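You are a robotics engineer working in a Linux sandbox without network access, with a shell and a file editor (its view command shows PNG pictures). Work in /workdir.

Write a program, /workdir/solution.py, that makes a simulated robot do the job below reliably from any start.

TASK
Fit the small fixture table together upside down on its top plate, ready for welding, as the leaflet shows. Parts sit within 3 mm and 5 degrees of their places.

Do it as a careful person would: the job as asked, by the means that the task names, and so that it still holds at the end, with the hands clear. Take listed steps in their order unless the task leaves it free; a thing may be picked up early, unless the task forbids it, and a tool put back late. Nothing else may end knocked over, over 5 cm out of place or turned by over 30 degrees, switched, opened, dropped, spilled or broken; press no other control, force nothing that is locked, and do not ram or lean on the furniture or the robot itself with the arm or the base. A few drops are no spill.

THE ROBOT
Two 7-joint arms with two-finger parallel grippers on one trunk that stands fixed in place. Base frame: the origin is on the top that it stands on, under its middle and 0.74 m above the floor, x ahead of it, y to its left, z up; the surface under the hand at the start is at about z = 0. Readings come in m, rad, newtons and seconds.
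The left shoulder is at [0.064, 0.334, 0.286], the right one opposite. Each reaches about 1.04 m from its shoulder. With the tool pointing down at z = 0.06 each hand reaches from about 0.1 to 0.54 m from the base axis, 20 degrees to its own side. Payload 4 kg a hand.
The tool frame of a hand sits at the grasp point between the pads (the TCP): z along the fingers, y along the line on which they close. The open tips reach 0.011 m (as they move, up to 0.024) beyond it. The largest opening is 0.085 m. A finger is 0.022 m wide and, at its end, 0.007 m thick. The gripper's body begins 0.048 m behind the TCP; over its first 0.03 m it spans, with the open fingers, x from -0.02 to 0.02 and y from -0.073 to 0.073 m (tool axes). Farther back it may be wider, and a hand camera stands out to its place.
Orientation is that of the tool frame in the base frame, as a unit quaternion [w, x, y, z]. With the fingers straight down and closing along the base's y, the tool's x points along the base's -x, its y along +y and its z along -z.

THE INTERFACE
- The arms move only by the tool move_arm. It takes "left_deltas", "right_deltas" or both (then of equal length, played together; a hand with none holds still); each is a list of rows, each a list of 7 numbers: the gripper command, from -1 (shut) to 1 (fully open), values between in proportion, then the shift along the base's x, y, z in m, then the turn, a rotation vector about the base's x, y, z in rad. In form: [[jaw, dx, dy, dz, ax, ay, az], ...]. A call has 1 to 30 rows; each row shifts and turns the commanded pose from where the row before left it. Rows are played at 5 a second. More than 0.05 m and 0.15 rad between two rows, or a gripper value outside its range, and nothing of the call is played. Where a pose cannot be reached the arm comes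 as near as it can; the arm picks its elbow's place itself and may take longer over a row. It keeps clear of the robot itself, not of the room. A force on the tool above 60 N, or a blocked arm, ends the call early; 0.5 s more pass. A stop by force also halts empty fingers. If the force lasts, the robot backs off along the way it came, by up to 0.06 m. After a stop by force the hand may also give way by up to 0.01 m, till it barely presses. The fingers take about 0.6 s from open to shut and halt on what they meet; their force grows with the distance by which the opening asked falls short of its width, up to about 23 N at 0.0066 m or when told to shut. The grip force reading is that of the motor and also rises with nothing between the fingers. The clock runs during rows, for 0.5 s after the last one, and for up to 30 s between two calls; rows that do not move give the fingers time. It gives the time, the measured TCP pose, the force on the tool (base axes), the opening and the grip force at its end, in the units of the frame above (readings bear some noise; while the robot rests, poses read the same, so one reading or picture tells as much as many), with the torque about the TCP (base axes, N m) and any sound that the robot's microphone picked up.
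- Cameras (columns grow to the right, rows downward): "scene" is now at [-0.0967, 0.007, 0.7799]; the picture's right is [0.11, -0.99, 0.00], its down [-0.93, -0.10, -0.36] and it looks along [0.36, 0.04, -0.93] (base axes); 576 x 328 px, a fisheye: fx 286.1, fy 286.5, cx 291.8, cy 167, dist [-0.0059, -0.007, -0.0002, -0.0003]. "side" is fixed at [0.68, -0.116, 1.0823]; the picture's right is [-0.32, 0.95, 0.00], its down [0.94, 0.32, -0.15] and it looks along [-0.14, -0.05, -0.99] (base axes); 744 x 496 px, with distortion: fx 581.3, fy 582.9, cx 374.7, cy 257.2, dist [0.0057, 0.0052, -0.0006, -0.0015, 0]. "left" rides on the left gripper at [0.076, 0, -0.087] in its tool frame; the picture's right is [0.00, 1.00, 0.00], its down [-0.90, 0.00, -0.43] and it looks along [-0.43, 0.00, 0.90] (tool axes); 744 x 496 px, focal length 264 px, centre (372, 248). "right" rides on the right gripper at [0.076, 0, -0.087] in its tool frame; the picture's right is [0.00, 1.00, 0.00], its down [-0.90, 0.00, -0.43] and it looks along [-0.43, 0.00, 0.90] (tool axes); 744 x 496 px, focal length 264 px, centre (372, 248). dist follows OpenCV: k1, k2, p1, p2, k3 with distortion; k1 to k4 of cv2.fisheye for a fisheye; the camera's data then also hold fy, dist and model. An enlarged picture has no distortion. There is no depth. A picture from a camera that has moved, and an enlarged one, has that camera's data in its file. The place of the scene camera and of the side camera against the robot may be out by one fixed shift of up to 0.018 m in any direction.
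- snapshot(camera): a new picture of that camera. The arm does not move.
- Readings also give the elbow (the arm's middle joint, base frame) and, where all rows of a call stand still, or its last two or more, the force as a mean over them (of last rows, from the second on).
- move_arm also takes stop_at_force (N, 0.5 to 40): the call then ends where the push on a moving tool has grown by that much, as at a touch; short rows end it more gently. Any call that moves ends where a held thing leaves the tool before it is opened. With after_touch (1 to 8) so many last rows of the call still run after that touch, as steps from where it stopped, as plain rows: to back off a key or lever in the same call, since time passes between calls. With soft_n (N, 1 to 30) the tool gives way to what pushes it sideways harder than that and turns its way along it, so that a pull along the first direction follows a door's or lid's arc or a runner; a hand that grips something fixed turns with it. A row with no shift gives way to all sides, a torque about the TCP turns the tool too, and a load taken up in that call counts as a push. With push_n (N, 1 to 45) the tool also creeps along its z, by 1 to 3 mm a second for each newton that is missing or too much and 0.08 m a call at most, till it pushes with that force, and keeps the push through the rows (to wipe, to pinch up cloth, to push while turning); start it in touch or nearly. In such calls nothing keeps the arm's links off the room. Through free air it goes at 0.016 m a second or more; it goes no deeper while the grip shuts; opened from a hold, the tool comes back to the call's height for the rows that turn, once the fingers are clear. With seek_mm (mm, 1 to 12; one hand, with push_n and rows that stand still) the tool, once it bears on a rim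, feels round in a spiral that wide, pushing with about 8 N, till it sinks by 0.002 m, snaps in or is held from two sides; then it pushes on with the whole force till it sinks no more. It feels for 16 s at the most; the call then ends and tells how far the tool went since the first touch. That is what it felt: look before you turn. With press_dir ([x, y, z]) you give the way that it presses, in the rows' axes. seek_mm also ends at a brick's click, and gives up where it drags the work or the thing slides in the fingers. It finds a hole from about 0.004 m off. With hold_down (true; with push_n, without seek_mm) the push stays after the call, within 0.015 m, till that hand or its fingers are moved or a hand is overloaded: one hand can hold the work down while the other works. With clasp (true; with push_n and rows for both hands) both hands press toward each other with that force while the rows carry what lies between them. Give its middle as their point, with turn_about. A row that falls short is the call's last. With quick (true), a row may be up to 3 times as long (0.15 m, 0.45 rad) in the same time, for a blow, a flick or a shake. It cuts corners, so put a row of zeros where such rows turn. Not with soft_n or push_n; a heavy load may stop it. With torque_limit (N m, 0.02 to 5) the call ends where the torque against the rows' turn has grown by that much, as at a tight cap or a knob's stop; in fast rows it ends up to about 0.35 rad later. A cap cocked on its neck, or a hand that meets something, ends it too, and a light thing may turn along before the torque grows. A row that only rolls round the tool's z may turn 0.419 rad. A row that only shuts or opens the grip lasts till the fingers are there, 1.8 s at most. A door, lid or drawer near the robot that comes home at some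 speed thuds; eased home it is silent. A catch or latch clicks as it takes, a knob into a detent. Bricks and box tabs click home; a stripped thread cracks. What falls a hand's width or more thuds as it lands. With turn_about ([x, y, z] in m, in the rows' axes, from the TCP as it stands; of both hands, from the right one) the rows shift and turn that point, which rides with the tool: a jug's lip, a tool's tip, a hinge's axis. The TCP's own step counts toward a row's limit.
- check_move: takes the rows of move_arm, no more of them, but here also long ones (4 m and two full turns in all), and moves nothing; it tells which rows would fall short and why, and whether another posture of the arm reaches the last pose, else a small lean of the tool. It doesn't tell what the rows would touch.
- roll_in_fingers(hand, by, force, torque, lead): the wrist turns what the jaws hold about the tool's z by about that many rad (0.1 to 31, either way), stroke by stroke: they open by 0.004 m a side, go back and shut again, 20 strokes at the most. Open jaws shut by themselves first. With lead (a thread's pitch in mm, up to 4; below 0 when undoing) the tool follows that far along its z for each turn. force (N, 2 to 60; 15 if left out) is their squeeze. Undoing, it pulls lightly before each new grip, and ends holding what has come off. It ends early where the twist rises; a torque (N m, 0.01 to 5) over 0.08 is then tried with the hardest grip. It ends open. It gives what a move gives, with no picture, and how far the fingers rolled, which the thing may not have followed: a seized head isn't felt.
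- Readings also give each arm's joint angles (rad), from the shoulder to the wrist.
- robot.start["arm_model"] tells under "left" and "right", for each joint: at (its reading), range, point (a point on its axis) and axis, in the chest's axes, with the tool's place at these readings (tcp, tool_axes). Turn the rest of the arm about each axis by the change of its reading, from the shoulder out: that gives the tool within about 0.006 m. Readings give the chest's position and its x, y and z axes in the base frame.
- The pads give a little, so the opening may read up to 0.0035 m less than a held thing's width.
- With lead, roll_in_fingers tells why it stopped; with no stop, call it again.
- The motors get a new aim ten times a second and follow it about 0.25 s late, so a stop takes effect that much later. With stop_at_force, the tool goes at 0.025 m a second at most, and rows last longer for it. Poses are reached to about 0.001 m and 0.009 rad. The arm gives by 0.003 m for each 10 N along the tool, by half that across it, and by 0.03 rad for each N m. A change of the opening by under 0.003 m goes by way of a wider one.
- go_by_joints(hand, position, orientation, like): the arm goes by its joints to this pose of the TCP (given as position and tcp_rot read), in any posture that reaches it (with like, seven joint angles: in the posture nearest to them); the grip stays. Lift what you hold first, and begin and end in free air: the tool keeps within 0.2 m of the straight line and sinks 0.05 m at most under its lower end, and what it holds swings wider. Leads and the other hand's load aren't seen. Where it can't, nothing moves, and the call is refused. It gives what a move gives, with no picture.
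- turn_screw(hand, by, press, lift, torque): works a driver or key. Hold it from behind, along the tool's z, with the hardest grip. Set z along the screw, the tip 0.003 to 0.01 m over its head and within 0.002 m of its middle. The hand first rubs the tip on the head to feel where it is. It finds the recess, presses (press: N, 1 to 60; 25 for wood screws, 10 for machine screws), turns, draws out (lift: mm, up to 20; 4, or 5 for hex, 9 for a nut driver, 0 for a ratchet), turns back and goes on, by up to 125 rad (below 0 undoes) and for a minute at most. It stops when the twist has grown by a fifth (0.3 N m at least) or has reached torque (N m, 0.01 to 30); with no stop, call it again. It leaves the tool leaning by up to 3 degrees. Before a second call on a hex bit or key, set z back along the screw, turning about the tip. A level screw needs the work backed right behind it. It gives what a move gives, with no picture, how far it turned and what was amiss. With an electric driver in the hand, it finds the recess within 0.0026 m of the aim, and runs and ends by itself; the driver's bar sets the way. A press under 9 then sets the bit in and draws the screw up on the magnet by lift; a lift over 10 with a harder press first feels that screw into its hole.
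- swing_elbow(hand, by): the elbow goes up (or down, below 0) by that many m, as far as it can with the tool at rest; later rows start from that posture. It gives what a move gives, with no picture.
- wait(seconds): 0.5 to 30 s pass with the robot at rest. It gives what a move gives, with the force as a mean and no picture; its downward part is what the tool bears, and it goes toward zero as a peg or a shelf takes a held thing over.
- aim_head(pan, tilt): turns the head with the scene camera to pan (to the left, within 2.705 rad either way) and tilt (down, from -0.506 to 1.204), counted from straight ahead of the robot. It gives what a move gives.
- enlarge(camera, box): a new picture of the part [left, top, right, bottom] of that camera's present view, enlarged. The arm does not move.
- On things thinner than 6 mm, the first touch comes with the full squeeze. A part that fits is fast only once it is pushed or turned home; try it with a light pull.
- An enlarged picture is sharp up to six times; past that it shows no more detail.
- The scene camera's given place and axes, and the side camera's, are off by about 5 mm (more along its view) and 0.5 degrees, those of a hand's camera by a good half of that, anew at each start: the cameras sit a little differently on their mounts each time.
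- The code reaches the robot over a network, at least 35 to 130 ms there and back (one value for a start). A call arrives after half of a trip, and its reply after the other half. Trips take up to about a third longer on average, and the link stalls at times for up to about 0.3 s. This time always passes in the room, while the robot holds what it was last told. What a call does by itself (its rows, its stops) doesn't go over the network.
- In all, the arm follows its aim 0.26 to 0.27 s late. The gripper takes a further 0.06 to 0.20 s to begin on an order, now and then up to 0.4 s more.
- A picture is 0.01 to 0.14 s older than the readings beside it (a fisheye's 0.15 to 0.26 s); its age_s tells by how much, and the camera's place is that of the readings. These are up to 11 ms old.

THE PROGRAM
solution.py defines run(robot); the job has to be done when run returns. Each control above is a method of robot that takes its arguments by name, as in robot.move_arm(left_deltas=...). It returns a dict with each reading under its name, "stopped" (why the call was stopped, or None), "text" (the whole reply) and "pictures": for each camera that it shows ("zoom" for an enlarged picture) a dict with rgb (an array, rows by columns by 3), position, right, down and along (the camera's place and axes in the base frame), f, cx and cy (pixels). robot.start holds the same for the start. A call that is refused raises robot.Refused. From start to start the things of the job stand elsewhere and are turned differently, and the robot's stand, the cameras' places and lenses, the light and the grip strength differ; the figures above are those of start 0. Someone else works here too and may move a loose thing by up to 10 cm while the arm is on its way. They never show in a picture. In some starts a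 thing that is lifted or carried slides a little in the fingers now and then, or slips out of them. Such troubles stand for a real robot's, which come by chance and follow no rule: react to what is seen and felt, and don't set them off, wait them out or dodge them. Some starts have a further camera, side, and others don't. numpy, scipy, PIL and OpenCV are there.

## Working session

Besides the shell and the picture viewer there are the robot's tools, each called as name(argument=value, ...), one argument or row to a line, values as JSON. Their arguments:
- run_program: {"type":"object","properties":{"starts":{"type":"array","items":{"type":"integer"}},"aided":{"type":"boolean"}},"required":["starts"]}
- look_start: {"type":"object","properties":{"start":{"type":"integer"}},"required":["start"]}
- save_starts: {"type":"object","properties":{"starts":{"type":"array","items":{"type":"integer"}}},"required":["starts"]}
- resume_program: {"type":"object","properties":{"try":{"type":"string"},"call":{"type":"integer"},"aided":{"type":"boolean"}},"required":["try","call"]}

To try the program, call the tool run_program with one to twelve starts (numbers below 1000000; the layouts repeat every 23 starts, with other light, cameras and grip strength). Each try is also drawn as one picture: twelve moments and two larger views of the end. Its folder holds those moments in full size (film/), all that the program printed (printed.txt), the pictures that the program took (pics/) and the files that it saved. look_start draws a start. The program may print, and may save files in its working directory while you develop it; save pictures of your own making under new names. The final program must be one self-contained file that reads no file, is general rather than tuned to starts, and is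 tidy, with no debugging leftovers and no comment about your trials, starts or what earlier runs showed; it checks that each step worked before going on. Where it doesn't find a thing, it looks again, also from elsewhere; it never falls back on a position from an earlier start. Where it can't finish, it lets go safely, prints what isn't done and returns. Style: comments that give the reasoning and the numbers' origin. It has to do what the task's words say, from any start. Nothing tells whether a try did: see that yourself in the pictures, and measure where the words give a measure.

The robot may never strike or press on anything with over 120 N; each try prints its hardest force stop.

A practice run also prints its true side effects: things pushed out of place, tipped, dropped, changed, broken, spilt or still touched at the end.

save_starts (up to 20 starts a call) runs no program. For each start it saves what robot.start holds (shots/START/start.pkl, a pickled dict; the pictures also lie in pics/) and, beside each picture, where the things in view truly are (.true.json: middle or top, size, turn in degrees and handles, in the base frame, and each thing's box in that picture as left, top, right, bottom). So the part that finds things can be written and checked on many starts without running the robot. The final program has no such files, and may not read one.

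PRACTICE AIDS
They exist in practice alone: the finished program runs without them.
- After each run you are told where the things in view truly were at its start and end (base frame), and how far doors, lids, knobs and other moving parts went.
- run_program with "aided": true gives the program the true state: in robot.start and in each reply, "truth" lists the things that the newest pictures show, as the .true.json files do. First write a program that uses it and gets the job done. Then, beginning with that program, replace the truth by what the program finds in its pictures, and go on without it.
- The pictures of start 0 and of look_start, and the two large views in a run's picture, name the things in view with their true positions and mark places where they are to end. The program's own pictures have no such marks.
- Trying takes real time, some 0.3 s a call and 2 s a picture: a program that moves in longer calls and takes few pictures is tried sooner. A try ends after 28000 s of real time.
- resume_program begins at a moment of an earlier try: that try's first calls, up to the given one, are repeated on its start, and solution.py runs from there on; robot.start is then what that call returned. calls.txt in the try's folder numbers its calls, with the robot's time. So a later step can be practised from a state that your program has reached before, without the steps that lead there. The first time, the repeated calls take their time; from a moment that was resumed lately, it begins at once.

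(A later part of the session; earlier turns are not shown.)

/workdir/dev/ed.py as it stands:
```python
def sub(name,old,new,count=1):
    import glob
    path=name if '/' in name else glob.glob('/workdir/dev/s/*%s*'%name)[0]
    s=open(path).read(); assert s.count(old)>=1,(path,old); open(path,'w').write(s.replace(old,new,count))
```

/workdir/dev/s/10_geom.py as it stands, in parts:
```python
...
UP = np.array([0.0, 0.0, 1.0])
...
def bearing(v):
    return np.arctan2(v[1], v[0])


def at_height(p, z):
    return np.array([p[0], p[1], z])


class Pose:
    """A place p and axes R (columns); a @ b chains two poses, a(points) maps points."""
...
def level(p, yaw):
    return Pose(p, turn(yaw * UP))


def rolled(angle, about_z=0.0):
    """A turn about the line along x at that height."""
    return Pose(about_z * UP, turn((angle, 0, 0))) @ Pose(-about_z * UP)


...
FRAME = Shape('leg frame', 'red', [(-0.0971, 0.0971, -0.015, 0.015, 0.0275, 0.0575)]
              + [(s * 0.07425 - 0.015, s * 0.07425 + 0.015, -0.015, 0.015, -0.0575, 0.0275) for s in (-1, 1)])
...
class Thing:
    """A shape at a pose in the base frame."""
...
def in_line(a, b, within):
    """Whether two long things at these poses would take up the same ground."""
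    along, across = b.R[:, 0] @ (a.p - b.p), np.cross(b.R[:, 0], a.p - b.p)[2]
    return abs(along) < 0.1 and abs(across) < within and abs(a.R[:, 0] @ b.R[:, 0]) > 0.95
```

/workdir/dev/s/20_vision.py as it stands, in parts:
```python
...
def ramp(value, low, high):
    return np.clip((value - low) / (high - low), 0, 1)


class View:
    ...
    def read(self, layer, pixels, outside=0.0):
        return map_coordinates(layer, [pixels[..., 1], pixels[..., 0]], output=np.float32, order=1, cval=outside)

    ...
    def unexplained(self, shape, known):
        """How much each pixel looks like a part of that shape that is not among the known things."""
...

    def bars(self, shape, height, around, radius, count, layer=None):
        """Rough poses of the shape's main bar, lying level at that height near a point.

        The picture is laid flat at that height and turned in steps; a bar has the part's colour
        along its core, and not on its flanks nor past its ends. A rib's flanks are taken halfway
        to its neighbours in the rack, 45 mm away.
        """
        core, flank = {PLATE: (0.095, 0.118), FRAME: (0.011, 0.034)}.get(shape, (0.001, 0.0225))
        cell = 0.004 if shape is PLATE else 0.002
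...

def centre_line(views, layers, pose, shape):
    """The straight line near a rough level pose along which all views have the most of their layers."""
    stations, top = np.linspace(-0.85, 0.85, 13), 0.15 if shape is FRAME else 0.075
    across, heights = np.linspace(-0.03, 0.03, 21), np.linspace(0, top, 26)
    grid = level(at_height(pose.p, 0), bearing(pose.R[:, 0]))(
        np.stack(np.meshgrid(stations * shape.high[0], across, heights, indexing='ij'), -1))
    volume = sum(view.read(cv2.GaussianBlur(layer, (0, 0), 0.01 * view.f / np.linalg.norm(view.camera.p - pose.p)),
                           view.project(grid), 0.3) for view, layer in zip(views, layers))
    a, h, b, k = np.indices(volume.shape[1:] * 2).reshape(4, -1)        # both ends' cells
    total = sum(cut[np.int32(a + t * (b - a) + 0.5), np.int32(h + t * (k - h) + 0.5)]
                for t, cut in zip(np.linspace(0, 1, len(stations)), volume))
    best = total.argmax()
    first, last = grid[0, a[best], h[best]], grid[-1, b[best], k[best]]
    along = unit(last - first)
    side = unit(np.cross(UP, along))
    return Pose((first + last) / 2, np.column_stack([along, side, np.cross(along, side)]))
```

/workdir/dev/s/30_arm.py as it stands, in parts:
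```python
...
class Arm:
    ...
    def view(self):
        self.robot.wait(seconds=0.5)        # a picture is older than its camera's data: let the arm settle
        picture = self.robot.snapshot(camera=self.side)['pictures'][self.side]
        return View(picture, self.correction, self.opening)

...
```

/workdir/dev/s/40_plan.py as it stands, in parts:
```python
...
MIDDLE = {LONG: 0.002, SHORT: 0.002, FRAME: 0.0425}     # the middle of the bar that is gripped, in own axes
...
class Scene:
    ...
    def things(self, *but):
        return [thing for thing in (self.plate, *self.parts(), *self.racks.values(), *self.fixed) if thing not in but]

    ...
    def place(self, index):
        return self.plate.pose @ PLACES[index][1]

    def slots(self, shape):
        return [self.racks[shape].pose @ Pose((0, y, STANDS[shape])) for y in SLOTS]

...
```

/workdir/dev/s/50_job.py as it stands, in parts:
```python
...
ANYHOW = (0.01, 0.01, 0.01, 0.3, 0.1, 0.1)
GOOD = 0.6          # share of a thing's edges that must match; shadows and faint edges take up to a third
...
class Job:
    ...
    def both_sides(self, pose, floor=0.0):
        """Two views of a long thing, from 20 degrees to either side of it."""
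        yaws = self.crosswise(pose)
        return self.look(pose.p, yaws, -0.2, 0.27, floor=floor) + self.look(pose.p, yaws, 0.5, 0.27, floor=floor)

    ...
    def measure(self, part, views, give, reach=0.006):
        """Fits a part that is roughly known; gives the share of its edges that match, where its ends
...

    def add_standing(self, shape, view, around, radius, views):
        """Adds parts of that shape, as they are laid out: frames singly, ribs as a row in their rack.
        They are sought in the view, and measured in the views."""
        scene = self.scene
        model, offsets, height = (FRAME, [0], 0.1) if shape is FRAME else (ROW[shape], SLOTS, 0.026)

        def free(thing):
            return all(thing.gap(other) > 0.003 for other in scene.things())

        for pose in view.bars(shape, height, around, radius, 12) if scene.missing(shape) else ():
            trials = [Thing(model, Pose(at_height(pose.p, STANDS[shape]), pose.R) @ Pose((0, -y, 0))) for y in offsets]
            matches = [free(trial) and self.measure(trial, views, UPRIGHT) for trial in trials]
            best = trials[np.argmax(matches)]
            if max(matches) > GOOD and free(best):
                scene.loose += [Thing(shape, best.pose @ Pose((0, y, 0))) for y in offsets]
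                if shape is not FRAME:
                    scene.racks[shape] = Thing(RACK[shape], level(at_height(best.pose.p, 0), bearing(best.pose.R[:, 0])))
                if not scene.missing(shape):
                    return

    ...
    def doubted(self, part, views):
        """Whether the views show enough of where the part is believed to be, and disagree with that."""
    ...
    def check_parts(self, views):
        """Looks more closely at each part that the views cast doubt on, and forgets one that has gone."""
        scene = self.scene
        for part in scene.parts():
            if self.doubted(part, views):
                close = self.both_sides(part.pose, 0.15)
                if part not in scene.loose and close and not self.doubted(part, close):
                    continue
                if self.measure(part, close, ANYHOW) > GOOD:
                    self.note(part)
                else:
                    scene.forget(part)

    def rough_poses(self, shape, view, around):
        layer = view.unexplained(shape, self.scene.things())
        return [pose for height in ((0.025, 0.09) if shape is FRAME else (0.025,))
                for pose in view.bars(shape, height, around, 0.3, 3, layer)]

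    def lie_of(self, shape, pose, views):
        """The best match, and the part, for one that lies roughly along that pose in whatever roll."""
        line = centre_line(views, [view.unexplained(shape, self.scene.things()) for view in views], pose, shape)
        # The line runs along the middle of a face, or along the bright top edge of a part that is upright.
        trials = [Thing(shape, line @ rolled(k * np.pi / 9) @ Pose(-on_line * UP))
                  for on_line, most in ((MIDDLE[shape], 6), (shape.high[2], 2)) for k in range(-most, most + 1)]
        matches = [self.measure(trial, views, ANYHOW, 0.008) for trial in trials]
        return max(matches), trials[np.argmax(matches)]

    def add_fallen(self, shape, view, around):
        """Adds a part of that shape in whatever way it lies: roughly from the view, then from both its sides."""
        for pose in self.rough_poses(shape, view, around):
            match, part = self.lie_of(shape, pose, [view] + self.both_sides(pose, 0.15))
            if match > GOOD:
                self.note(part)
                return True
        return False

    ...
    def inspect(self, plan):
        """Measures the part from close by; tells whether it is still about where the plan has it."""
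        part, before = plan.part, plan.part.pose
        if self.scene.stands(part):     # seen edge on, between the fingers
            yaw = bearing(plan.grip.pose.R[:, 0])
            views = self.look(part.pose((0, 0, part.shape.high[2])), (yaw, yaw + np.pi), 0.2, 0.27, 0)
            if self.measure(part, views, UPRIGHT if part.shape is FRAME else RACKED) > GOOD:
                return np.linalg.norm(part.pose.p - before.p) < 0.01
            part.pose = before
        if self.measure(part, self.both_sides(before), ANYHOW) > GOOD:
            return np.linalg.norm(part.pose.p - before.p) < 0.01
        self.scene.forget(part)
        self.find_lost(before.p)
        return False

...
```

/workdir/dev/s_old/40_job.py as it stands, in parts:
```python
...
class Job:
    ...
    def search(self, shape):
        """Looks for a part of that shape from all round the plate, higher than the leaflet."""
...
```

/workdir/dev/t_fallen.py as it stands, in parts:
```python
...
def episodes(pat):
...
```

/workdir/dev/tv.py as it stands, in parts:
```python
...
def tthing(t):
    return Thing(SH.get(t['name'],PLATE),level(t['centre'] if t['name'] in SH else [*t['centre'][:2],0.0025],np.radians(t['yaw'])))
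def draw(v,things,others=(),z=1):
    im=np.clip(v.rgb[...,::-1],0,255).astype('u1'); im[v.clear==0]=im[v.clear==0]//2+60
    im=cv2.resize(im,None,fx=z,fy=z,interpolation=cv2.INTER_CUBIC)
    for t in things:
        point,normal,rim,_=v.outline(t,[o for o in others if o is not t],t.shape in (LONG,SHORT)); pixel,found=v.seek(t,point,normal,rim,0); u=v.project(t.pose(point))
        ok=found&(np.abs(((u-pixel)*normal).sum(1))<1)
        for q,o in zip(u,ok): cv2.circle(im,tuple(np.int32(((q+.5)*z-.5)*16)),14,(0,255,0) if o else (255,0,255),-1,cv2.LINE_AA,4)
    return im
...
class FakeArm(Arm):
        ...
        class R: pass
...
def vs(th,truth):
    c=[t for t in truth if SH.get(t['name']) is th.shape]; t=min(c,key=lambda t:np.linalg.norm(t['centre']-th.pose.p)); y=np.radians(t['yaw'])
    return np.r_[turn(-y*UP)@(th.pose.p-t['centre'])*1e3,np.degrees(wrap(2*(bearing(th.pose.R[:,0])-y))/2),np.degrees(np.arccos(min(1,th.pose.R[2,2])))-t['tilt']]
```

View /tmp/o.png

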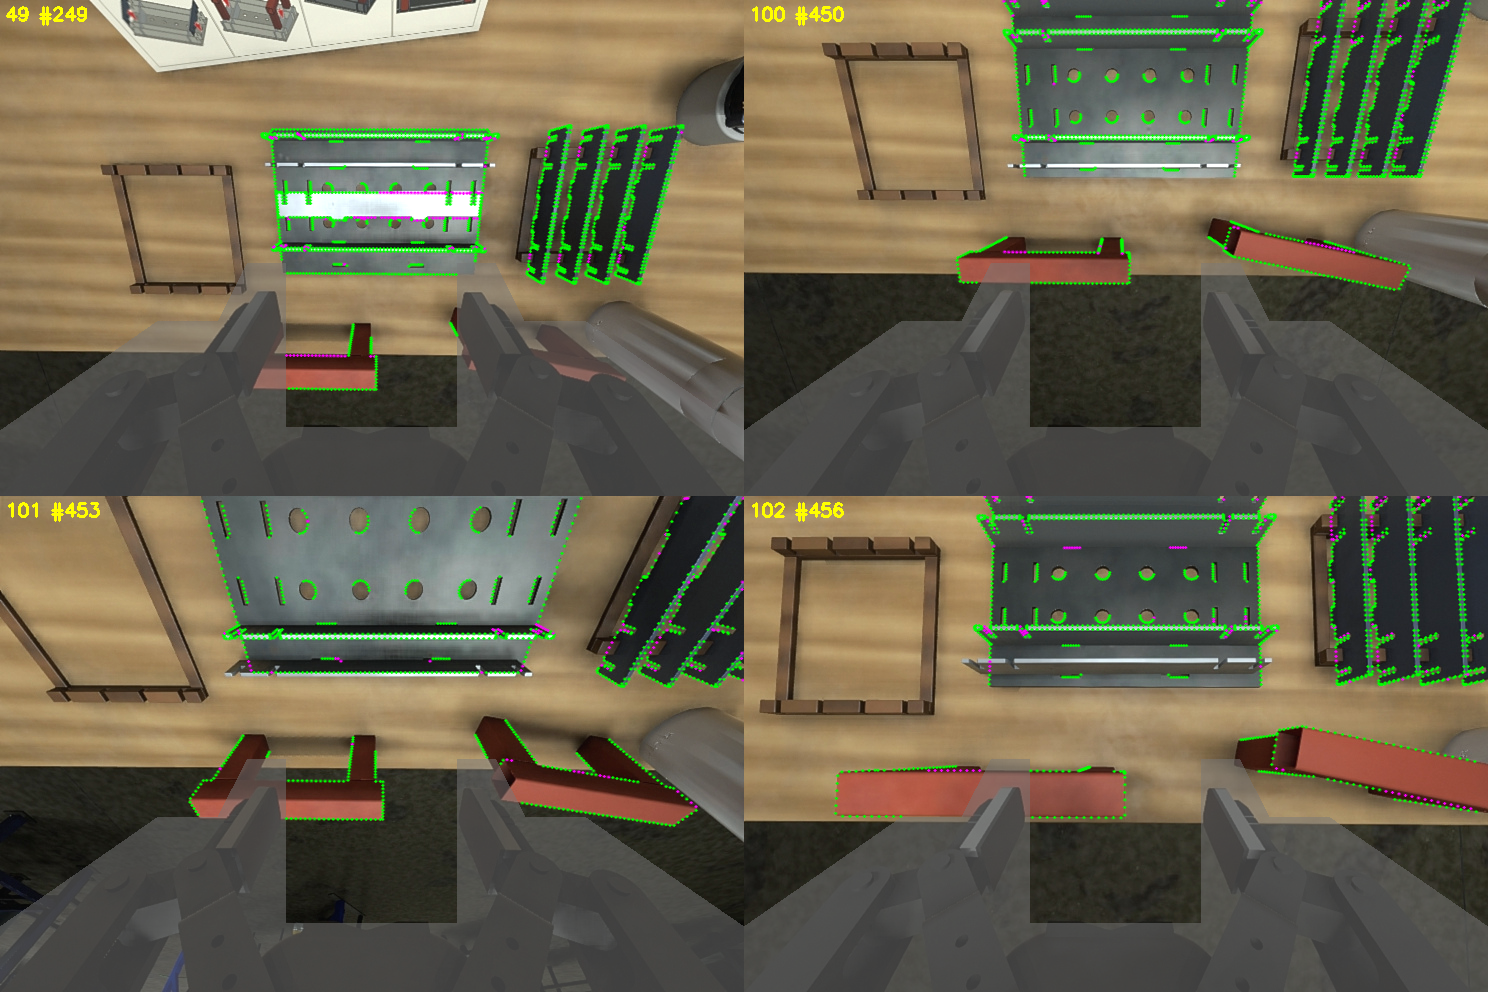

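```bash
cd /workdir; cat dev/t_fallen.py; python dev/brief.py 021 | cut -c1-220 | head -40
```

```text
exec(open('/workdir/dev/tv.py').read())
import os
def episodes(pat):
    for d in sorted(glob.glob('/workdir/runs/'+pat)):
        run=os.path.basename(d)
        if not os.path.exists(d+'/log.pkl'): continue
        L=load(run); seen=set()
        for i,e in enumerate(L):
            if not e['tag'].endswith('find_lost/look') or not e.get('truth'): continue
            pairs=[]; k=i+1
            while k+1<len(L) and 'both_sides' in L[k]['tag']: pairs.append((L[k],L[k+1])); k+=2
            job=job_of(run,e)
            for t in e['truth']:
                sh=SH.get(t['name'])
                if sh and job.scene.missing(sh) and all(np.linalg.norm(p.pose.p-t['centre'])>0.005 for p in job.scene.parts(sh)):
                    key=tuple(t['centre'])
                    def off(pr): return sum(np.linalg.norm(view(x).project(np.array(t['centre'],float))-(372,168)) for x in pr)
                    pairs.sort(key=off)
                    if key not in seen and pairs and off(pairs[0])<160: seen.add(key); yield run,i,e,pairs[0],job,t,sh
if __name__=='__main__':
  for pat in sys.argv[1:]:
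    for run,i,e,pair,job,t,sh in episodes(pat):
        v=view(e); c0=time.process_time(); tt=tthing(t)
        around=at_height(tt.pose.p,0)+(0.04,0.03,0)
        poses=job.rough_poses(sh,v,around)
        rank=next((k for k,p in enumerate(poses) if in_line(p,tt.pose,0.025)),None)
        pose=poses[rank] if rank is not None else level(at_height(tt.pose.p,0.025),bearing(tt.pose.R[:,0]))
        m,part=job.lie_of(sh,pose,[v,view(pair[0]),view(pair[1])])
        print(run,i,t['name'][0],t['centre'],t['tilt'],'rank',rank,'of',len(poses),'match %.2f'%m,vs(part,[t]).round(1),'cpu %.1f'%(time.process_time()-c0),flush=True)
021_start9 | 0#28 aside | 0#39 HOOK long  22/24#46 !!drop#50 LOST#51 fallenT | 0#60 anew w8 | 1#101 w1 | 2#124 w1 | 3#147 HOOK long  8/15#155 !!drop#156 LOST#157 fallenT doubt doubt fallenF fallenT | 0#194 aside | 0#209 
021_start10 | 0#30 HOOK long  14/29#37 !!drop#38 LOST#39 fallenT | 0#48 HOOK long  4/12#58 !!drop#59 LOST#60 fallenT | 0#69 anew w1 | 1#103 w1 | 2#127 w1 | 3#150 caught w9 | 4#184 w2 | 5#209 w0 | 6#232 HOOK short 7/14#23
021_start13 | 0#28 aside HOOK leg f 3/7#35 !!drop#36 LOST#37 fallenT | 0#46 HOOK long  1/15#53 !!drop#54 LOST#55 fallenT | 0#64 HOOK long  4/15#74 !!drop#75 LOST#76 fallenT | 0#85 aside | 0#100 w2 | 1#124 aside | 1#140 a
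021_start14 JOINTS#9 | 0#30 aside HOOK leg f 2/15#37 !!drop#38 LOST#39 fallenF fallenF fallenF fallenF fallenT | 0#79 aside HOOK leg f 3/11#87 !!drop#88 LOST#89 fallenT | 0#99 aside | 0#110 HOOK long  9/21#117 MOVED leaf
021_start15 | 0#28 w0 | 1#50 w0 | 2#73 caught w9 | 3#107 w7 | 4#136 w2 | 5#161 w0 | 6#183 w0 | 7#206 w0 | 8#228 HOOK leg f 14/26#235 !!drop#236 LOST#237 fallenT | 8#255 anew w0 | 9#288 w0 END t498.2 cpu46
021_start16 | 0#28 aside HOOK leg f 3/6#35 !!drop#37 LOST#38 fallenT | 0#47 aside | 0#58 w0 | 1#81 w1 | 2#105 HOOK long  9/16#112 !!drop#113 LOST#114 fallenT doubt doubt doubt fallenF fallenF fallenF fallenF fallenF fall
021_start17 | 0#30 aside HOOK leg f 11/16#37 !!drop#38 LOST#39 fallenT | 0#54 aside | 0#68 HOOK long  3/15#75 !!drop#76 LOST#77 fallenT | 0#87 anew w0 | 1#120 w3 | 2#145 w0 | 3#167 caught w9 | 4#201 w0 | 5#223 HOOK short
021_start18 | 0#28 aside | 0#39 !!drop#47 LOST#48 fallenT | 0#57 HOOK long  17/24#65 !!drop#66 LOST#67 fallenT | 0#76 anew w0 | 1#109 HOOK long  17/29#116 !!drop#117 LOST#118 fallenT | 1#127 aside HOOK leg f 3/6#134 | 1#
021_start19 | 0#28 aside HOOK leg f 5/7#35 !!drop#37 LOST#38 fallenT | 0#48 w0 | 1#70 HOOK long  8/29#77 !!drop#78 LOST#79 fallenT doubt doubt fallenF fallenF fallenF fallenF fallenF noview#149 fallenF noview#160 fallenF
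021_start20 | 0#28 aside | 0#39 w1 | 1#62 w0 | 2#84 w0 | 3#106 w0 | 4#128 w2 | 5#152 w0 | 6#174 w0 | 7#197 HOOK short 13/15#204 !!drop#208 LOST#209 fallenT | 7#219 anew w0 | 8#257 HOOK leg f 2/26#265 !!drop#266 LOST#267 
021_start21 | 0#28 aside | 0#39 w0 | 1#61 HOOK long  10/15#68 !!drop#69 LOST#70 fallenT | 1#79 anew w2 | 2#114 w2 | 3#138 w0 | 4#160 HOOK short 2/6#167 !!drop#168 LOST#169 fallenT | 4#179 HOOK short 2/5#189 anew !!drop#1
021_start23 noview#16 | 0#26 aside | 0#37 w4 | 1#63 w3 | 2#89 w0 | 3#111 HOOK long  4/16#118 !!drop#119 LOST#120 MOVED leaflet [0.294, -0.53, 0.133] [0.228, -0.569, 0.133] 123.0 128.0#128 MOVED leaflet [0.228, -0.569, 0.
```

```bash
cd /workdir; python - <<'E'
exec(open('/workdir/dev/ed.py').read())
sub('vision','''    def bars(self, shape''','''    def ridges(self, distance):
        """How much each pixel looks like the top edge of a rib at that distance: a bright line of steel."""
        size = 2 * round(0.005 * self.f / distance) + 1
        lines = cv2.morphologyEx(np.log(self.rgb[..., 2]), cv2.MORPH_TOPHAT, np.ones((size, size)))
        return ramp(lines, 0.05, 0.5)

    def bars(self, shape''')
sub('vision','''def centre_line(views, layers, pose, shape):
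    """The straight line near a rough level pose along which all views have the most of their layers."""''','''def centre_line(views, layers, pose, shape, blur):
    """The straight line near a rough level pose along which all views have the most of their layers."""''')
sub('vision','(0, 0), 0.01 * view.f','(0, 0), blur * view.f')
s=open('/workdir/dev/s/50_job.py').read()
old=s[s.index('    def lie_of('):s.index('    def add_fallen(')]
new='''    def lie_of(self, shape, pose, views):
        """The best match, and the part, for one that lies roughly along that pose in whatever roll."""
        layers = [view.unexplained(shape, self.scene.things()) for view in views]
        line = centre_line(views, layers, pose, shape, 0.01)
        poses = [line @ rolled(k * np.pi / 9) @ Pose(-MIDDLE[shape] * UP) for k in range(-6, 7)]
        if shape is not FRAME:      # of an upright rib, little but the top edge may stand out
            layers = [layer * view.ridges(np.linalg.norm(view.camera.p - pose.p)) for view, layer in zip(views, layers)]
            line = centre_line(views, layers, pose, shape, 0.0015)
        poses += [line @ rolled(angle) @ Pose(-shape.high[2] * UP) for angle in (0, -0.2, 0.2, -0.4, 0.4, -0.7, 0.7)]
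        part = Thing(shape, pose)
        return self.measure_from(poses, part, views), part

'''
sub('job',old,new)
sub('job','''    def add_standing(self''','''    def measure_from(self, poses, part, views):
        """Measures the part from each of the poses on, and leaves it where it matches best."""
        results = []
        for part.pose in poses:
            results.append((self.measure(part, views, ANYHOW, 0.008), part.pose))
        match, part.pose = max(results, key=lambda result: result[0])
        return match

    def measure_anew(self, part):
        """Measures a part from both sides. One that has been knocked may lean: a rib by 23 degrees in its slots."""
        poses = [part.pose @ rolled(angle, part.shape.low[2]) for angle in (0, -0.2, 0.2, -0.4, 0.4)]
        return self.measure_from(poses, part, self.both_sides(part.pose, 0.15)) > GOOD

    def add_standing(self''')
E
cat > dev/t_fallen2.py <<'E'
exec(open('/workdir/dev/t_fallen.py').read().split("if __name__")[0].replace("key=tuple(t['centre'])","key=(tuple(t['centre']),i//25)"))
for pat in sys.argv[1:]:
    for run,i,e,pair,job,t,sh in episodes(pat):
        if t['tilt']>60 or sh is FRAME: continue
        v=view(e); c0=time.process_time(); tt=tthing(t)
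        around=at_height(tt.pose.p,0)+(0.04,0.03,0)
        poses=job.rough_poses(sh,v,around)
        rank=next((k for k,p in enumerate(poses) if in_line(p,tt.pose,0.025)),None)
        pose=poses[rank] if rank is not None else level(at_height(tt.pose.p,0.025),bearing(tt.pose.R[:,0]))
        m,part=job.lie_of(sh,pose,[v,view(pair[0]),view(pair[1])])
        print(run,i,t['name'][0],t['centre'],t['tilt'],'rank',rank,'of',len(poses),'match %.2f'%m,vs(part,[t]).round(1),'cpu %.1f'%(time.process_time()-c0),flush=True)
E
python dev/t_fallen2.py '021_*'
```

```text
021_start10 9 l [0.447, 0.113, 0.025] 0 rank 0 of 3 match 0.86 [ 0.6  0.3  0.3 -0.2  0.2] cpu 11.5
021_start10 14 l [0.445, 0.135, 0.025] 0 rank 0 of 3 match 0.91 [ 1.1 -0.3  0.1 -0.2  0.3] cpu 9.3
021_start13 13 l [0.687, 0.174, 0.034] 0 rank 0 of 1 match 0.78 [-0.2  0.7 -0.5  0.3  0.3] cpu 11.2
021_start16 22 l [0.45, 0.198, 0.02] 23 rank None of 3 match 0.64 [-0.  13.9 -0.5 -0.1 -5.2] cpu 5.7
021_start16 38 l [0.45, 0.198, 0.02] 23 rank 1 of 3 match 0.77 [-0.1 -1.5 -4.1  0.   0.4] cpu 7.3
021_start16 51 l [0.45, 0.198, 0.02] 23 rank 0 of 3 match 0.78 [ 0.1 -1.4 -3.6  0.1  0.1] cpu 8.1
021_start17 17 l [0.661, 0.178, 0.027] 4 rank 0 of 3 match 0.74 [-0.   0.7 -0.1 -0.   0.5] cpu 9.7
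021_start17 44 s [0.293, 0.134, 0.019] 23 rank 0 of 2 match 0.89 [-0.2  0.1 -0.4  0.1 -0.9] cpu 6.2
021_start18 10 l [0.683, 0.174, 0.024] 0 rank 0 of 1 match 0.78 [-0.2 -0.1 -0.4 -0.2  0.1] cpu 8.8
021_start18 14 l [0.443, 0.109, 0.025] 0 rank 0 of 1 match 0.89 [-0.1  0.   0.1 -0.2  0.3] cpu 8.1
021_start18 67 s [0.348, 0.136, 0.03] 5 rank 0 of 2 match 0.92 [-0.2  0.1 -0.1 -0.1  0.6] cpu 7.0
021_start18 67 l [0.45, 0.05, 0.02] 24 rank 0 of 3 match 0.84 [-0.9  0.2  0.5 -0.1  0.2] cpu 7.3
021_start18 84 s [0.215, 0.131, 0.034] 0 rank 0 of 1 match 0.92 [ 0.1 -0.6 -0.2 -0.4  0.5] cpu 6.0
021_start18 84 l [0.45, 0.085, 0.02] 22 rank 0 of 3 match 0.97 [-0.9  0.1 -0.3 -0.1 -2. ] cpu 6.6
021_start18 122 l [0.45, 0.085, 0.02] 22 rank 0 of 3 match 0.95 [-0.8 -0.3  0.2 -0.1 -0.9] cpu 6.1
021_start18 133 l [0.45, 0.085, 0.02] 22 rank 2 of 3 match 0.96 [-0.8  0.1 -0.1 -0.1 -1.4] cpu 7.7
021_start18 155 l [0.45, 0.085, 0.02] 22 rank 0 of 1 match 0.95 [-0.8  0.1  0.  -0.  -1.5] cpu 7.4
021_start18 199 l [0.45, 0.085, 0.02] 22 rank 0 of 3 match 0.93 [-0.7 -0.2  0.3 -0.1 -1.2] cpu 6.6
021_start19 17 l [0.45, 0.072, 0.02] 23 rank 1 of 3 match 0.84 [-0.3 -1.2 -0.2 -0.  -2. ] cpu 7.9
021_start19 45 l [0.45, 0.072, 0.02] 23 rank 0 of 3 match 0.88 [-0.2 -0.6 -0.1 -0.   0. ] cpu 8.8
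021_start20 39 s [0.533, 0.135, 0.039] 0 rank 0 of 1 match 0.89 [-0.   0.1 -0.2 -0.2  0.8] cpu 6.8
021_start21 14 l [0.55, 0.186, 0.025] 0 rank 0 of 3 match 0.74 [-0.3  0.1 -0.3  0.2  0. ] cpu 8.7
021_start21 32 s [0.223, 0.134, 0.034] 0 rank 0 of 1 match 0.84 [-0.2 -0.4 -0.9  0.1  1.5] cpu 8.6
021_start21 38 s [0.229, 0.134, 0.034] 0 rank 0 of 1 match 0.90 [-0.3 -0.  -0.5  0.2  0.4] cpu 9.0
021_start23 47 l [0.378, -0.258, 0.02] 21 rank 0 of 3 match 0.93 [-0.7 -2.2  0.2  0.  -1.1] cpu 10.7
021_start23 78 s [0.317, -0.126, 0.021] 0 rank 0 of 1 match 0.98 [-2.1  0.5 -0.6  0.2  0. ] cpu 6.9
021_start9 11 l [0.441, 0.106, 0.025] 0 rank 0 of 1 match 0.91 [ 0.3  0.4 -0.2 -0.4  1.1] cpu 9.4
021_start9 29 l [0.45, 0.071, 0.02] 24 rank None of 3 match 0.60 [  0.2 -34.9   1.7   0.   -2. ] cpu 7.1
021_start9 49 l [0.45, 0.078, 0.021] 0 rank 0 of 1 match 0.98 [-0.   0.2 -0.6  0.   0.2] cpu 6.4
021_start9 54 l [0.45, 0.078, 0.021] 0 rank 0 of 3 match 0.96 [-0.1  0.5 -0.8  0.   0.3] cpu 7.7
021_start9 87 l [0.45, 0.078, 0.021] 0 rank 0 of 3 match 0.97 [-0.   0.5 -0.6  0.   0.7] cpu 9.9
021_start9 100 l [0.459, 0.226, 0.025] 0 rank 0 of 3 match 0.86 [-0.4  0.3 -0.   0.2  0.4] cpu 10.8
```

```bash
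cd /workdir; cat > /tmp/a.py <<'E'
exec(open('/workdir/dev/t_fallen.py').read().split("if __name__")[0].replace("key=tuple(t['centre'])","key=(tuple(t['centre']),i//25)"))
for run,i,e,pair,job,t,sh in episodes('021_start16'):
    if i!=38: continue
    v=view(e); tt=tthing(t); views=[v,view(pair[0]),view(pair[1])]
    m0=job.measure
    def meas(p,*a):
        r=m0(p,*a)
        if r>0.55: print('%.2f'%r,vs(p,[t]).round(1))
        return r
    job.measure=meas
    m,part=job.lie_of(sh,level(at_height(tt.pose.p,0.025),0),views)
    print('rocked'); p=Thing(sh,job.scene.place(1))
    job.measure_from([p.pose @ rolled(angle, p.shape.low[2]) for angle in (0, -0.2, 0.2, -0.4, 0.4)],p,views[1:])
    T=job.scene.things()
    ims=[draw(w,[q],T,3)[250:750,600:1700] for q in (part,p) for w in views[1:]]
    cv2.imwrite('/tmp/o.png',np.vstack([np.hstack(ims[:2]),np.hstack(ims[2:])])[::1,::1])
E
python /tmp/a.py
```

```text
0.94 [-0.1  0.3 -0.2  0.  -1.1]
0.94 [-0.1  0.3 -0.2  0.  -1.1]
0.65 [ 0.  14.8  0.1  0.  -2.3]
0.94 [-0.1  0.3 -0.2  0.  -1.1]
0.65 [ 0.  14.8  0.1  0.  -2.3]
0.73 [-0.1 -2.1  0.7  0.1  6.5]
rocked
0.72 [-0.1 -1.4 -4.2  0.  -0.5]
0.75 [ 0.3 -0.6 -2.8  0.5 -1.2]
```

View /tmp/o.png

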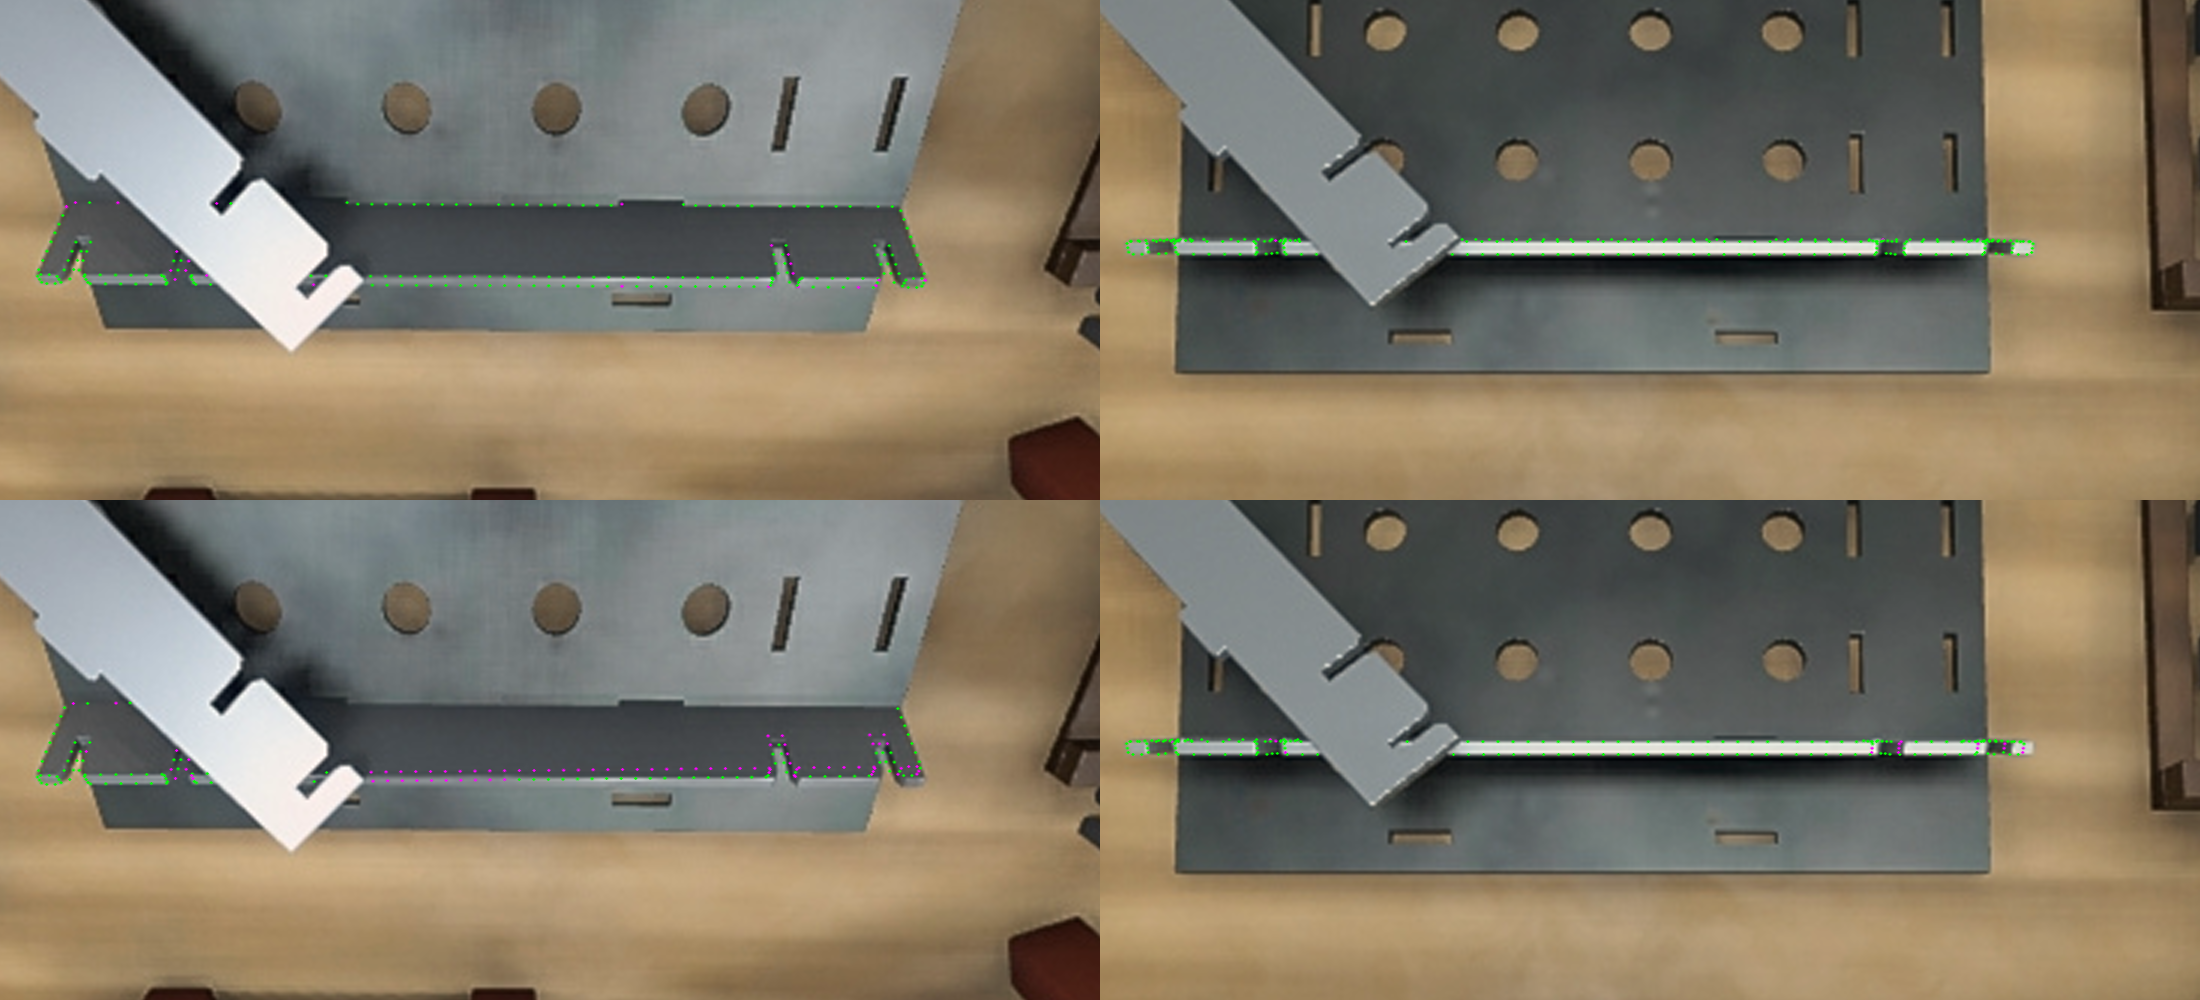

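```bash
cd /workdir; python - <<'E'
exec(open('/workdir/dev/ed.py').read())
sub('job','''        """Measures the part from each of the poses on, and leaves it where it matches best."""
        results = []
        for part.pose in poses:
            results.append((self.measure(part, views, ANYHOW, 0.008), part.pose))
        match, part.pose = max(results, key=lambda result: result[0])
        return match
''','''        """Measures the part from each of the poses on, and leaves it where it matches best.

        A rib's edge shows two lines 4 mm apart and a fit may catch the wrong one, so that much aside is tried too.
        """
        for reach in (0.008, 0.002):
            results = []
            for part.pose in poses:
                results.append((self.measure(part, views, ANYHOW, reach), part.pose))
            match, part.pose = max(results, key=lambda result: result[0])
            poses = [part.pose @ Pose((0, y, z)) for y, z in 0.004 * np.array([(0, 0), (1, 0), (-1, 0), (0, 1), (0, -1)])]
        return match
''')
sub('job','''                close = self.both_sides(part.pose, 0.15)
                if part not in scene.loose and close and not self.doubted(part, close):
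                    continue
                if self.measure(part, close, ANYHOW) > GOOD:
''','''                close = self.both_sides(part.pose, 0.15)
                if part not in scene.loose and close and not self.doubted(part, close):
                    continue
                if self.measure_anew(part, close):
''')
sub('job','''    def measure_anew(self, part):
        """Measures a part from both sides. One that has been knocked may lean: a rib by 23 degrees in its slots."""''','''    def measure_anew(self, part, views):
        """Whether a part is found near where it was. A knock may leave it leaning, a rib by 23 degrees in its slots."""''')
sub('job','self.measure_from(poses, part, self.both_sides(part.pose, 0.15)) > GOOD','self.measure_from(poses, part, views) > GOOD')
sub('job','if self.measure(part, self.both_sides(before), ANYHOW) > GOOD:','if self.measure_anew(part, self.both_sides(before)):')
E
python /tmp/a.py; sed -i "s/if t\['tilt'\]>60 or sh is FRAME: continue/pass/" dev/t_fallen2.py; (python dev/t_fallen2.py '021_start1[0-6]' > /tmp/f1.txt & python dev/t_fallen2.py '021_start1[7-9]' '021_start2*' '021_start9' > /tmp/f2.txt; wait); cat /tmp/f1.txt /tmp/f2.txt > /tmp/f.txt; wc -l /tmp/f.txt; python - <<'E'
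import re
for l in open('/tmp/f.txt'):
    m=re.search(r'match (\S+) \[(.*?)\]',l); v=[abs(float(x)) for x in m[2].split()]
    if float(m[1])<0.72 or max(v[:3])>1.6 or v[4]>2.5: print(l,end='')
E
```

```text
0.94 [-0.1  0.3 -0.2  0.  -1.1]
0.94 [-0.1  0.3 -0.2  0.  -1.1]
0.65 [ 0.  14.8  0.1  0.  -2.3]
0.94 [-0.1  0.3 -0.2  0.  -1.1]
0.65 [ 0.  14.8  0.1  0.  -2.3]
0.73 [-0.1 -2.1  0.7  0.1  6.5]
0.94 [-0.1  0.3 -0.2  0.  -1.1]
0.62 [-1.9 -0.1 -4.7  0.1  7.5]
0.94 [-0.1  0.3 -0.2  0.  -1.1]
0.77 [-0.1 -1.5 -4.1  0.   0.4]
rocked
0.72 [-0.1 -1.4 -4.2  0.  -0.5]
0.75 [ 0.3 -0.6 -2.8  0.5 -1.2]
0.75 [ 0.3 -0.6 -2.8  0.5 -1.2]
0.67 [-3.2  3.1 -6.2  0.1 -2.5]
0.94 [-0.2  0.5 -0.4  0.1 -1.8]
0.72 [-0.1 -1.4 -4.2  0.  -0.5]
Still running in the background as job /tmp/bash_jobs.1000/1429f8b980df (pid 5670).
```

```bash
tail -n +17 /tmp/bash_jobs.1000/1429f8b980df/stdout; cd /workdir; cat dev/t_stress.py; for f in runs/0[12]*/trace.txt; do grep -A8 "> drag" $f | grep -E "> drag|push_n" | cut -c1-190 | sed "s|^|${f:5:11} |"; done | head -24
```

```text
0.72 [-0.1 -1.4 -4.2  0.  -0.5]
70 /tmp/f.txt
021_start16 22 l [0.45, 0.198, 0.02] 23 rank None of 3 match 0.65 [-0.1 13.4 -0.7 -0.1 -6.5] cpu 10.1
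021_start20 49 r [0.53, 0.336, 0.058] 0 rank 1 of 4 match 0.17 [ -3.4  38.5  54.1  -7.8 119.1] cpu 11.9
021_start21 64 r [0.354, 0.285, 0.058] 0 rank 0 of 6 match 0.27 [-73.8  32.4 -37.3  -6.1  30.1] cpu 17.7
021_start23 32 l [0.656, -0.417, 0.02] 90 rank 0 of 3 match 0.93 [-2.3  0.  -0.  -0.1 -0. ] cpu 14.3
021_start23 37 l [0.523, -0.383, 0.008] 90 rank 0 of 3 match 0.85 [-1.8 -1.   1.3  0.6 -1.1] cpu 16.9
021_start23 47 l [0.378, -0.258, 0.02] 21 rank 0 of 3 match 0.93 [-0.7 -2.2  0.2  0.  -1.1] cpu 14.3
021_start23 78 s [0.317, -0.126, 0.021] 0 rank 0 of 1 match 0.98 [-2.1  0.5 -0.6  0.2  0. ] cpu 8.2
021_start23 86 r [0.259, 0.105, 0.027] 83 rank None of 6 match 0.90 [ 0.2 -2.2  0.3 -0.3  0.4] cpu 10.2
021_start9 29 l [0.45, 0.071, 0.02] 24 rank None of 3 match 0.60 [  0.2 -34.9   1.7   0.   -2. ] cpu 11.2
021_start9 107 l [0.459, 0.248, 0.006] 100 rank 0 of 3 match 0.91 [ 0.  -0.9  0.8 -0.1  6.2] cpu 13.8
021_start9 163 r [0.367, 0.161, 0.099] 0 rank 0 of 6 match 0.59 [-3.7 -0.2 -0.2 -0.   2.6] cpu 19.8
exec(open('/workdir/dev/t_plan.py').read().split("if __name__")[0])
import copy
def drop(sc,part,xy,yaw,side):
    """Quasi-static rest of a part dropped flat from above."""
    part.pose=level((*xy,0.2),yaw)@rolled(side*np.pi/2)
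    for it in range(4):
        shape,pose=part.shape,part.pose; side=np.sign(pose.R[2,1])
        face=np.array([(x,-side*shape.high[1],z) for (x0,x1),_,(z0,z1) in shape.boxes for x in np.arange(x0+0.0002,x1,0.002) for z in np.linspace(z0+0.0002,z1-0.0002,8)])
        above=pose(face); h=above[:,2].copy(); above[:,2]=0.25
        free=np.min([o.meets(above,above*(1,1,0)) for o in sc.things(part) if o not in sc.fixed],axis=0)
        gaps=h-0.25*(1-free); terms=np.column_stack([np.ones(len(face)),face[:,0],face[:,2]])
        s=linprog([-1,0,-MIDDLE[shape]],A_ub=terms,b_ub=gaps,bounds=(None,None)).x
        if s is None or abs(s[2])>0.8 or abs(s[1])>0.5: return False
        part.pose=(pose+-s[0]*UP).nudged([0,0,0,side*s[2],0,-side*s[1]])
    return np.abs(s).max()<0.01 and abs(part.pose.R[2,1])>0.8 and all(part.gap(o)>0.003 for o in sc.fixed)
def clone(sc):
    s=copy.copy(sc); s.loose=[Thing(p.shape,p.pose) for p in sc.loose]; s.fitted={k:Thing(p.shape,p.pose) for k,p in sc.fitted.items()}; return s
_B={}
def stages(run):
    if run in _B: return _B[run]
    job,L=setup(run); e=next(x for x in L if 'inspect' in x['tag']); j=job_of(run,e); sc=j.scene; sc.ground=job.scene.ground; j.arm.fence=job.arm.fence
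    for r in sc.racks.values(): r.pose=level(at_height(r.pose.p,0),bearing(r.pose.R[:,0]))
    out={}
    while len(sc.fitted)<10:
        idx=len(sc.fitted); pl=sc.next_plan(idx); fit_=np.linalg.norm(pl.goal.p-sc.place(idx).p)<0.001
        sc.forget(pl.part)
        if fit_: out[idx]=(clone(sc),pl.part.pose,pl.goal); sc.fitted[idx]=pl.part
        else: sc.loose.append(pl.part)
        pl.part.pose=pl.goal
    _B[run]=out; return out
RUNS=['020_start%d'%k for k in (0,1,2,5,6,8,9,10,11,12)]+['017_start7','019_start22']
def case(seed,idxs=range(8)):
    rng=np.random.default_rng(seed); run=RUNS[seed%len(RUNS)]; idx=int(rng.choice(list(idxs))); base,a,b=stages(run)[idx]
    for _ in range(50):
        sc=clone(base); t=rng.uniform(0,1); part=Thing(PLACES[idx][0],a)
        ya,yb=bearing(a.R[:,0]),bearing(b.R[:,0]); dy=wrap(2*(yb-ya))/2*rng.choice([1,-1] if abs(abs(wrap(2*(yb-ya))/2)-np.pi/2)<0.1 else [1])
        xy=(a.p+t*(b.p-a.p))[:2]+rng.normal(0,0.02,2); yaw=ya+np.clip(2*t-1,0,1)*dy+rng.normal(0,0.17)
        if drop(sc,part,xy,yaw,rng.choice([-1,1])): sc.loose.append(part); return run,idx,sc,part
    return None
def plot(sc,hl=None,extra=()):
    im=np.full((700,700,3),255,'u1'); c=sc.plate.pose.p
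    def px(p): return np.int32(np.column_stack([350-(p[:,1]-c[1])*800,350-(p[:,0]-c[0])*800]))
    for t in sorted(sc.things()+list(extra),key=lambda t:t.pose.p[2]):
        col=(0,200,0) if t is hl else {'steel':(150,150,150),'red':(0,0,200),'brown':(30,80,130)}.get(t.shape.colour,(0,0,0))
        for box in t.pose(t.shape.corners).reshape(-1,8,3): cv2.polylines(im,[cv2.convexHull(px(box))],True,col,1)
    return im
if __name__=='__main__':
    lo,hi=int(sys.argv[1]),int(sys.argv[2]); bad=[]; n=0; idxs=range(8,10) if 'frames' in sys.argv else range(8)
    for seed in range(lo,hi):
        c=case(seed,idxs)
        if not c: continue
        run,idx,sc,part=c; p0=P(part.pose); n+=1; c0=time.process_time(); ok,out=play(sc,4 if idx<4 else 8 if idx<8 else 10,True)
        if not ok: bad.append(seed)
        if not ok or 'v' in sys.argv or len(out)>9: print(seed,run,idx,p0,ok,' '.join(out),'cpu %.0f'%(time.process_time()-c0),flush=True)
    print('bad',len(bad),'of',n,bad)
020_start0/  307.1 c34 #174    > drag long rib@(0.4772 -0.1773 0.0079 y135.0 t94) [face cost 0.00 tool-tilt 4 roll 86] (0.4905 -0.1642 0.0075 y-45.0 t91)
020_start0/  313.2 c34 #177       move ['push_n'] pos-aim [ 0.4 -0.3 -0.1] z 30.5 F [-1.3  0.7  5.9] o 50.8  
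020_start0/  317.8 c34 #178       move ['push_n'] pos-aim [-0.3 -0.8 -0.2] z 30.3 F [-5.  -0.3 10.3] o 50.8  
020_start0/  318.6 c34 #179       move ['push_n'] pos-aim [-0.3 -0.6  0. ] z 30.3 F [-4.3 -2.   9.6] o 50.8  
020_start10  363.4 c33 #226    > drag short rib@(0.2783 0.1299 0.0022 y90.2 t89) [face cost 0.00 tool-tilt 1 roll -89] (0.2664 0.1300 0.0020 y-89.8 t88)
020_start10  369.1 c33 #229       move ['push_n'] pos-aim [0.  0.2 0. ] z 25.0 F [-0.9 -0.7  5.1] o 50.7  
020_start10  371.6 c33 #230       move ['push_n'] pos-aim [ 0.7  0.4 -0.1] z 24.9 F [0.2 0.6 9.3] o 50.7  
020_start10  372.4 c33 #231       move ['push_n'] pos-aim [ 0.7  0.  -0.1] z 24.8 F [ 1.2  0.5 12.6] o 51.8  
020_start10  389.5 c36 #244    > drag short rib@(0.2700 0.1331 0.0014 y-89.9 t90) [face cost 0.00 tool-tilt 0 roll -90] (0.2640 0.1328 0.0018 y-89.8 t90)
020_start10  395.0 c36 #247       move ['push_n'] pos-aim [-0.   0.1 -0.2] z 24.6 F [-0.9 -0.8  5.4] o 50.7  
020_start10  396.6 c36 #248       move ['push_n'] pos-aim [ 3.3 -0.4  0. ] z 24.6 F [ 3.8  1.2 10. ] o 51.2  
020_start10  398.0 c36 #249       move ['push_n'] pos-aim [-0.5 -0.1  0. ] z 24.6 F [ 4.5 -0.3  8.1] o 52.0  
020_start11  269.6 c36 #144    > drag long rib@(0.6388 0.1451 0.0014 y90.1 t90) [face cost 0.00 tool-tilt 0 roll -90] (0.6288 0.1448 0.0017 y-90.0 t90)
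020_start11  275.4 c36 #147       move ['push_n'] pos-aim [ 0.2 -0.2  0. ] z 24.9 F [-2.8  1.2  6.4] o 50.3  
020_start11  278.2 c36 #148       move ['push_n'] pos-aim [ 6.7  0.6 -0.1] z 24.8 F [4.9 0.8 9.7] o 50.7  
020_start11  280.1 c36 #149       move ['push_n'] pos-aim [-0.4 -1.5  0.1] z 24.9 F [ 4.7 -0.4  9.6] o 50.7  
021_start10  477.5 c61 #280    > drag short rib@(0.2793 0.1325 0.0020 y88.9 t90) [face cost 0.00 tool-tilt 0 roll 90] (0.2711 0.1325 0.0020 y-91.0 t90)
021_start10  483.3 c61 #283       move ['push_n'] pos-aim [ 0.2 -0.2 -0.2] z 24.7 F [-0.3 -0.3  5.9] o 50.7  
021_start10  485.3 c61 #284       move ['push_n'] pos-aim [ 1.8 -0.4  0.1] z 24.8 F [ 2.3  1.3 11.3] o 51.4  
021_start10  486.3 c61 #285       move ['push_n'] pos-aim [ 1.4 -0.2  0. ] z 24.8 F [3.7 0.7 7.8] o 50.7  
021_start10  502.3 c63 #298    > drag short rib@(0.2742 0.1316 0.0020 y-91.2 t90) [face cost 0.00 tool-tilt 0 roll 90] (0.2682 0.1316 0.0020 y-91.2 t90)
021_start10  507.8 c63 #301       move ['push_n'] pos-aim [ 0.  -0.1 -0.2] z 24.7 F [-0.6  0.6 10.1] o 51.3  
021_start10  509.0 c63 #302       move ['push_n'] pos-aim [ 2.  -0.5 -0.1] z 24.6 F [3.8 1.3 9.1] o 50.5  
021_start10  510.2 c63 #303       move ['push_n'] pos-aim [-1.8 -0.1  0. ] z 24.6 F [ 0.1  0.4 12.5] o 51.5  
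```

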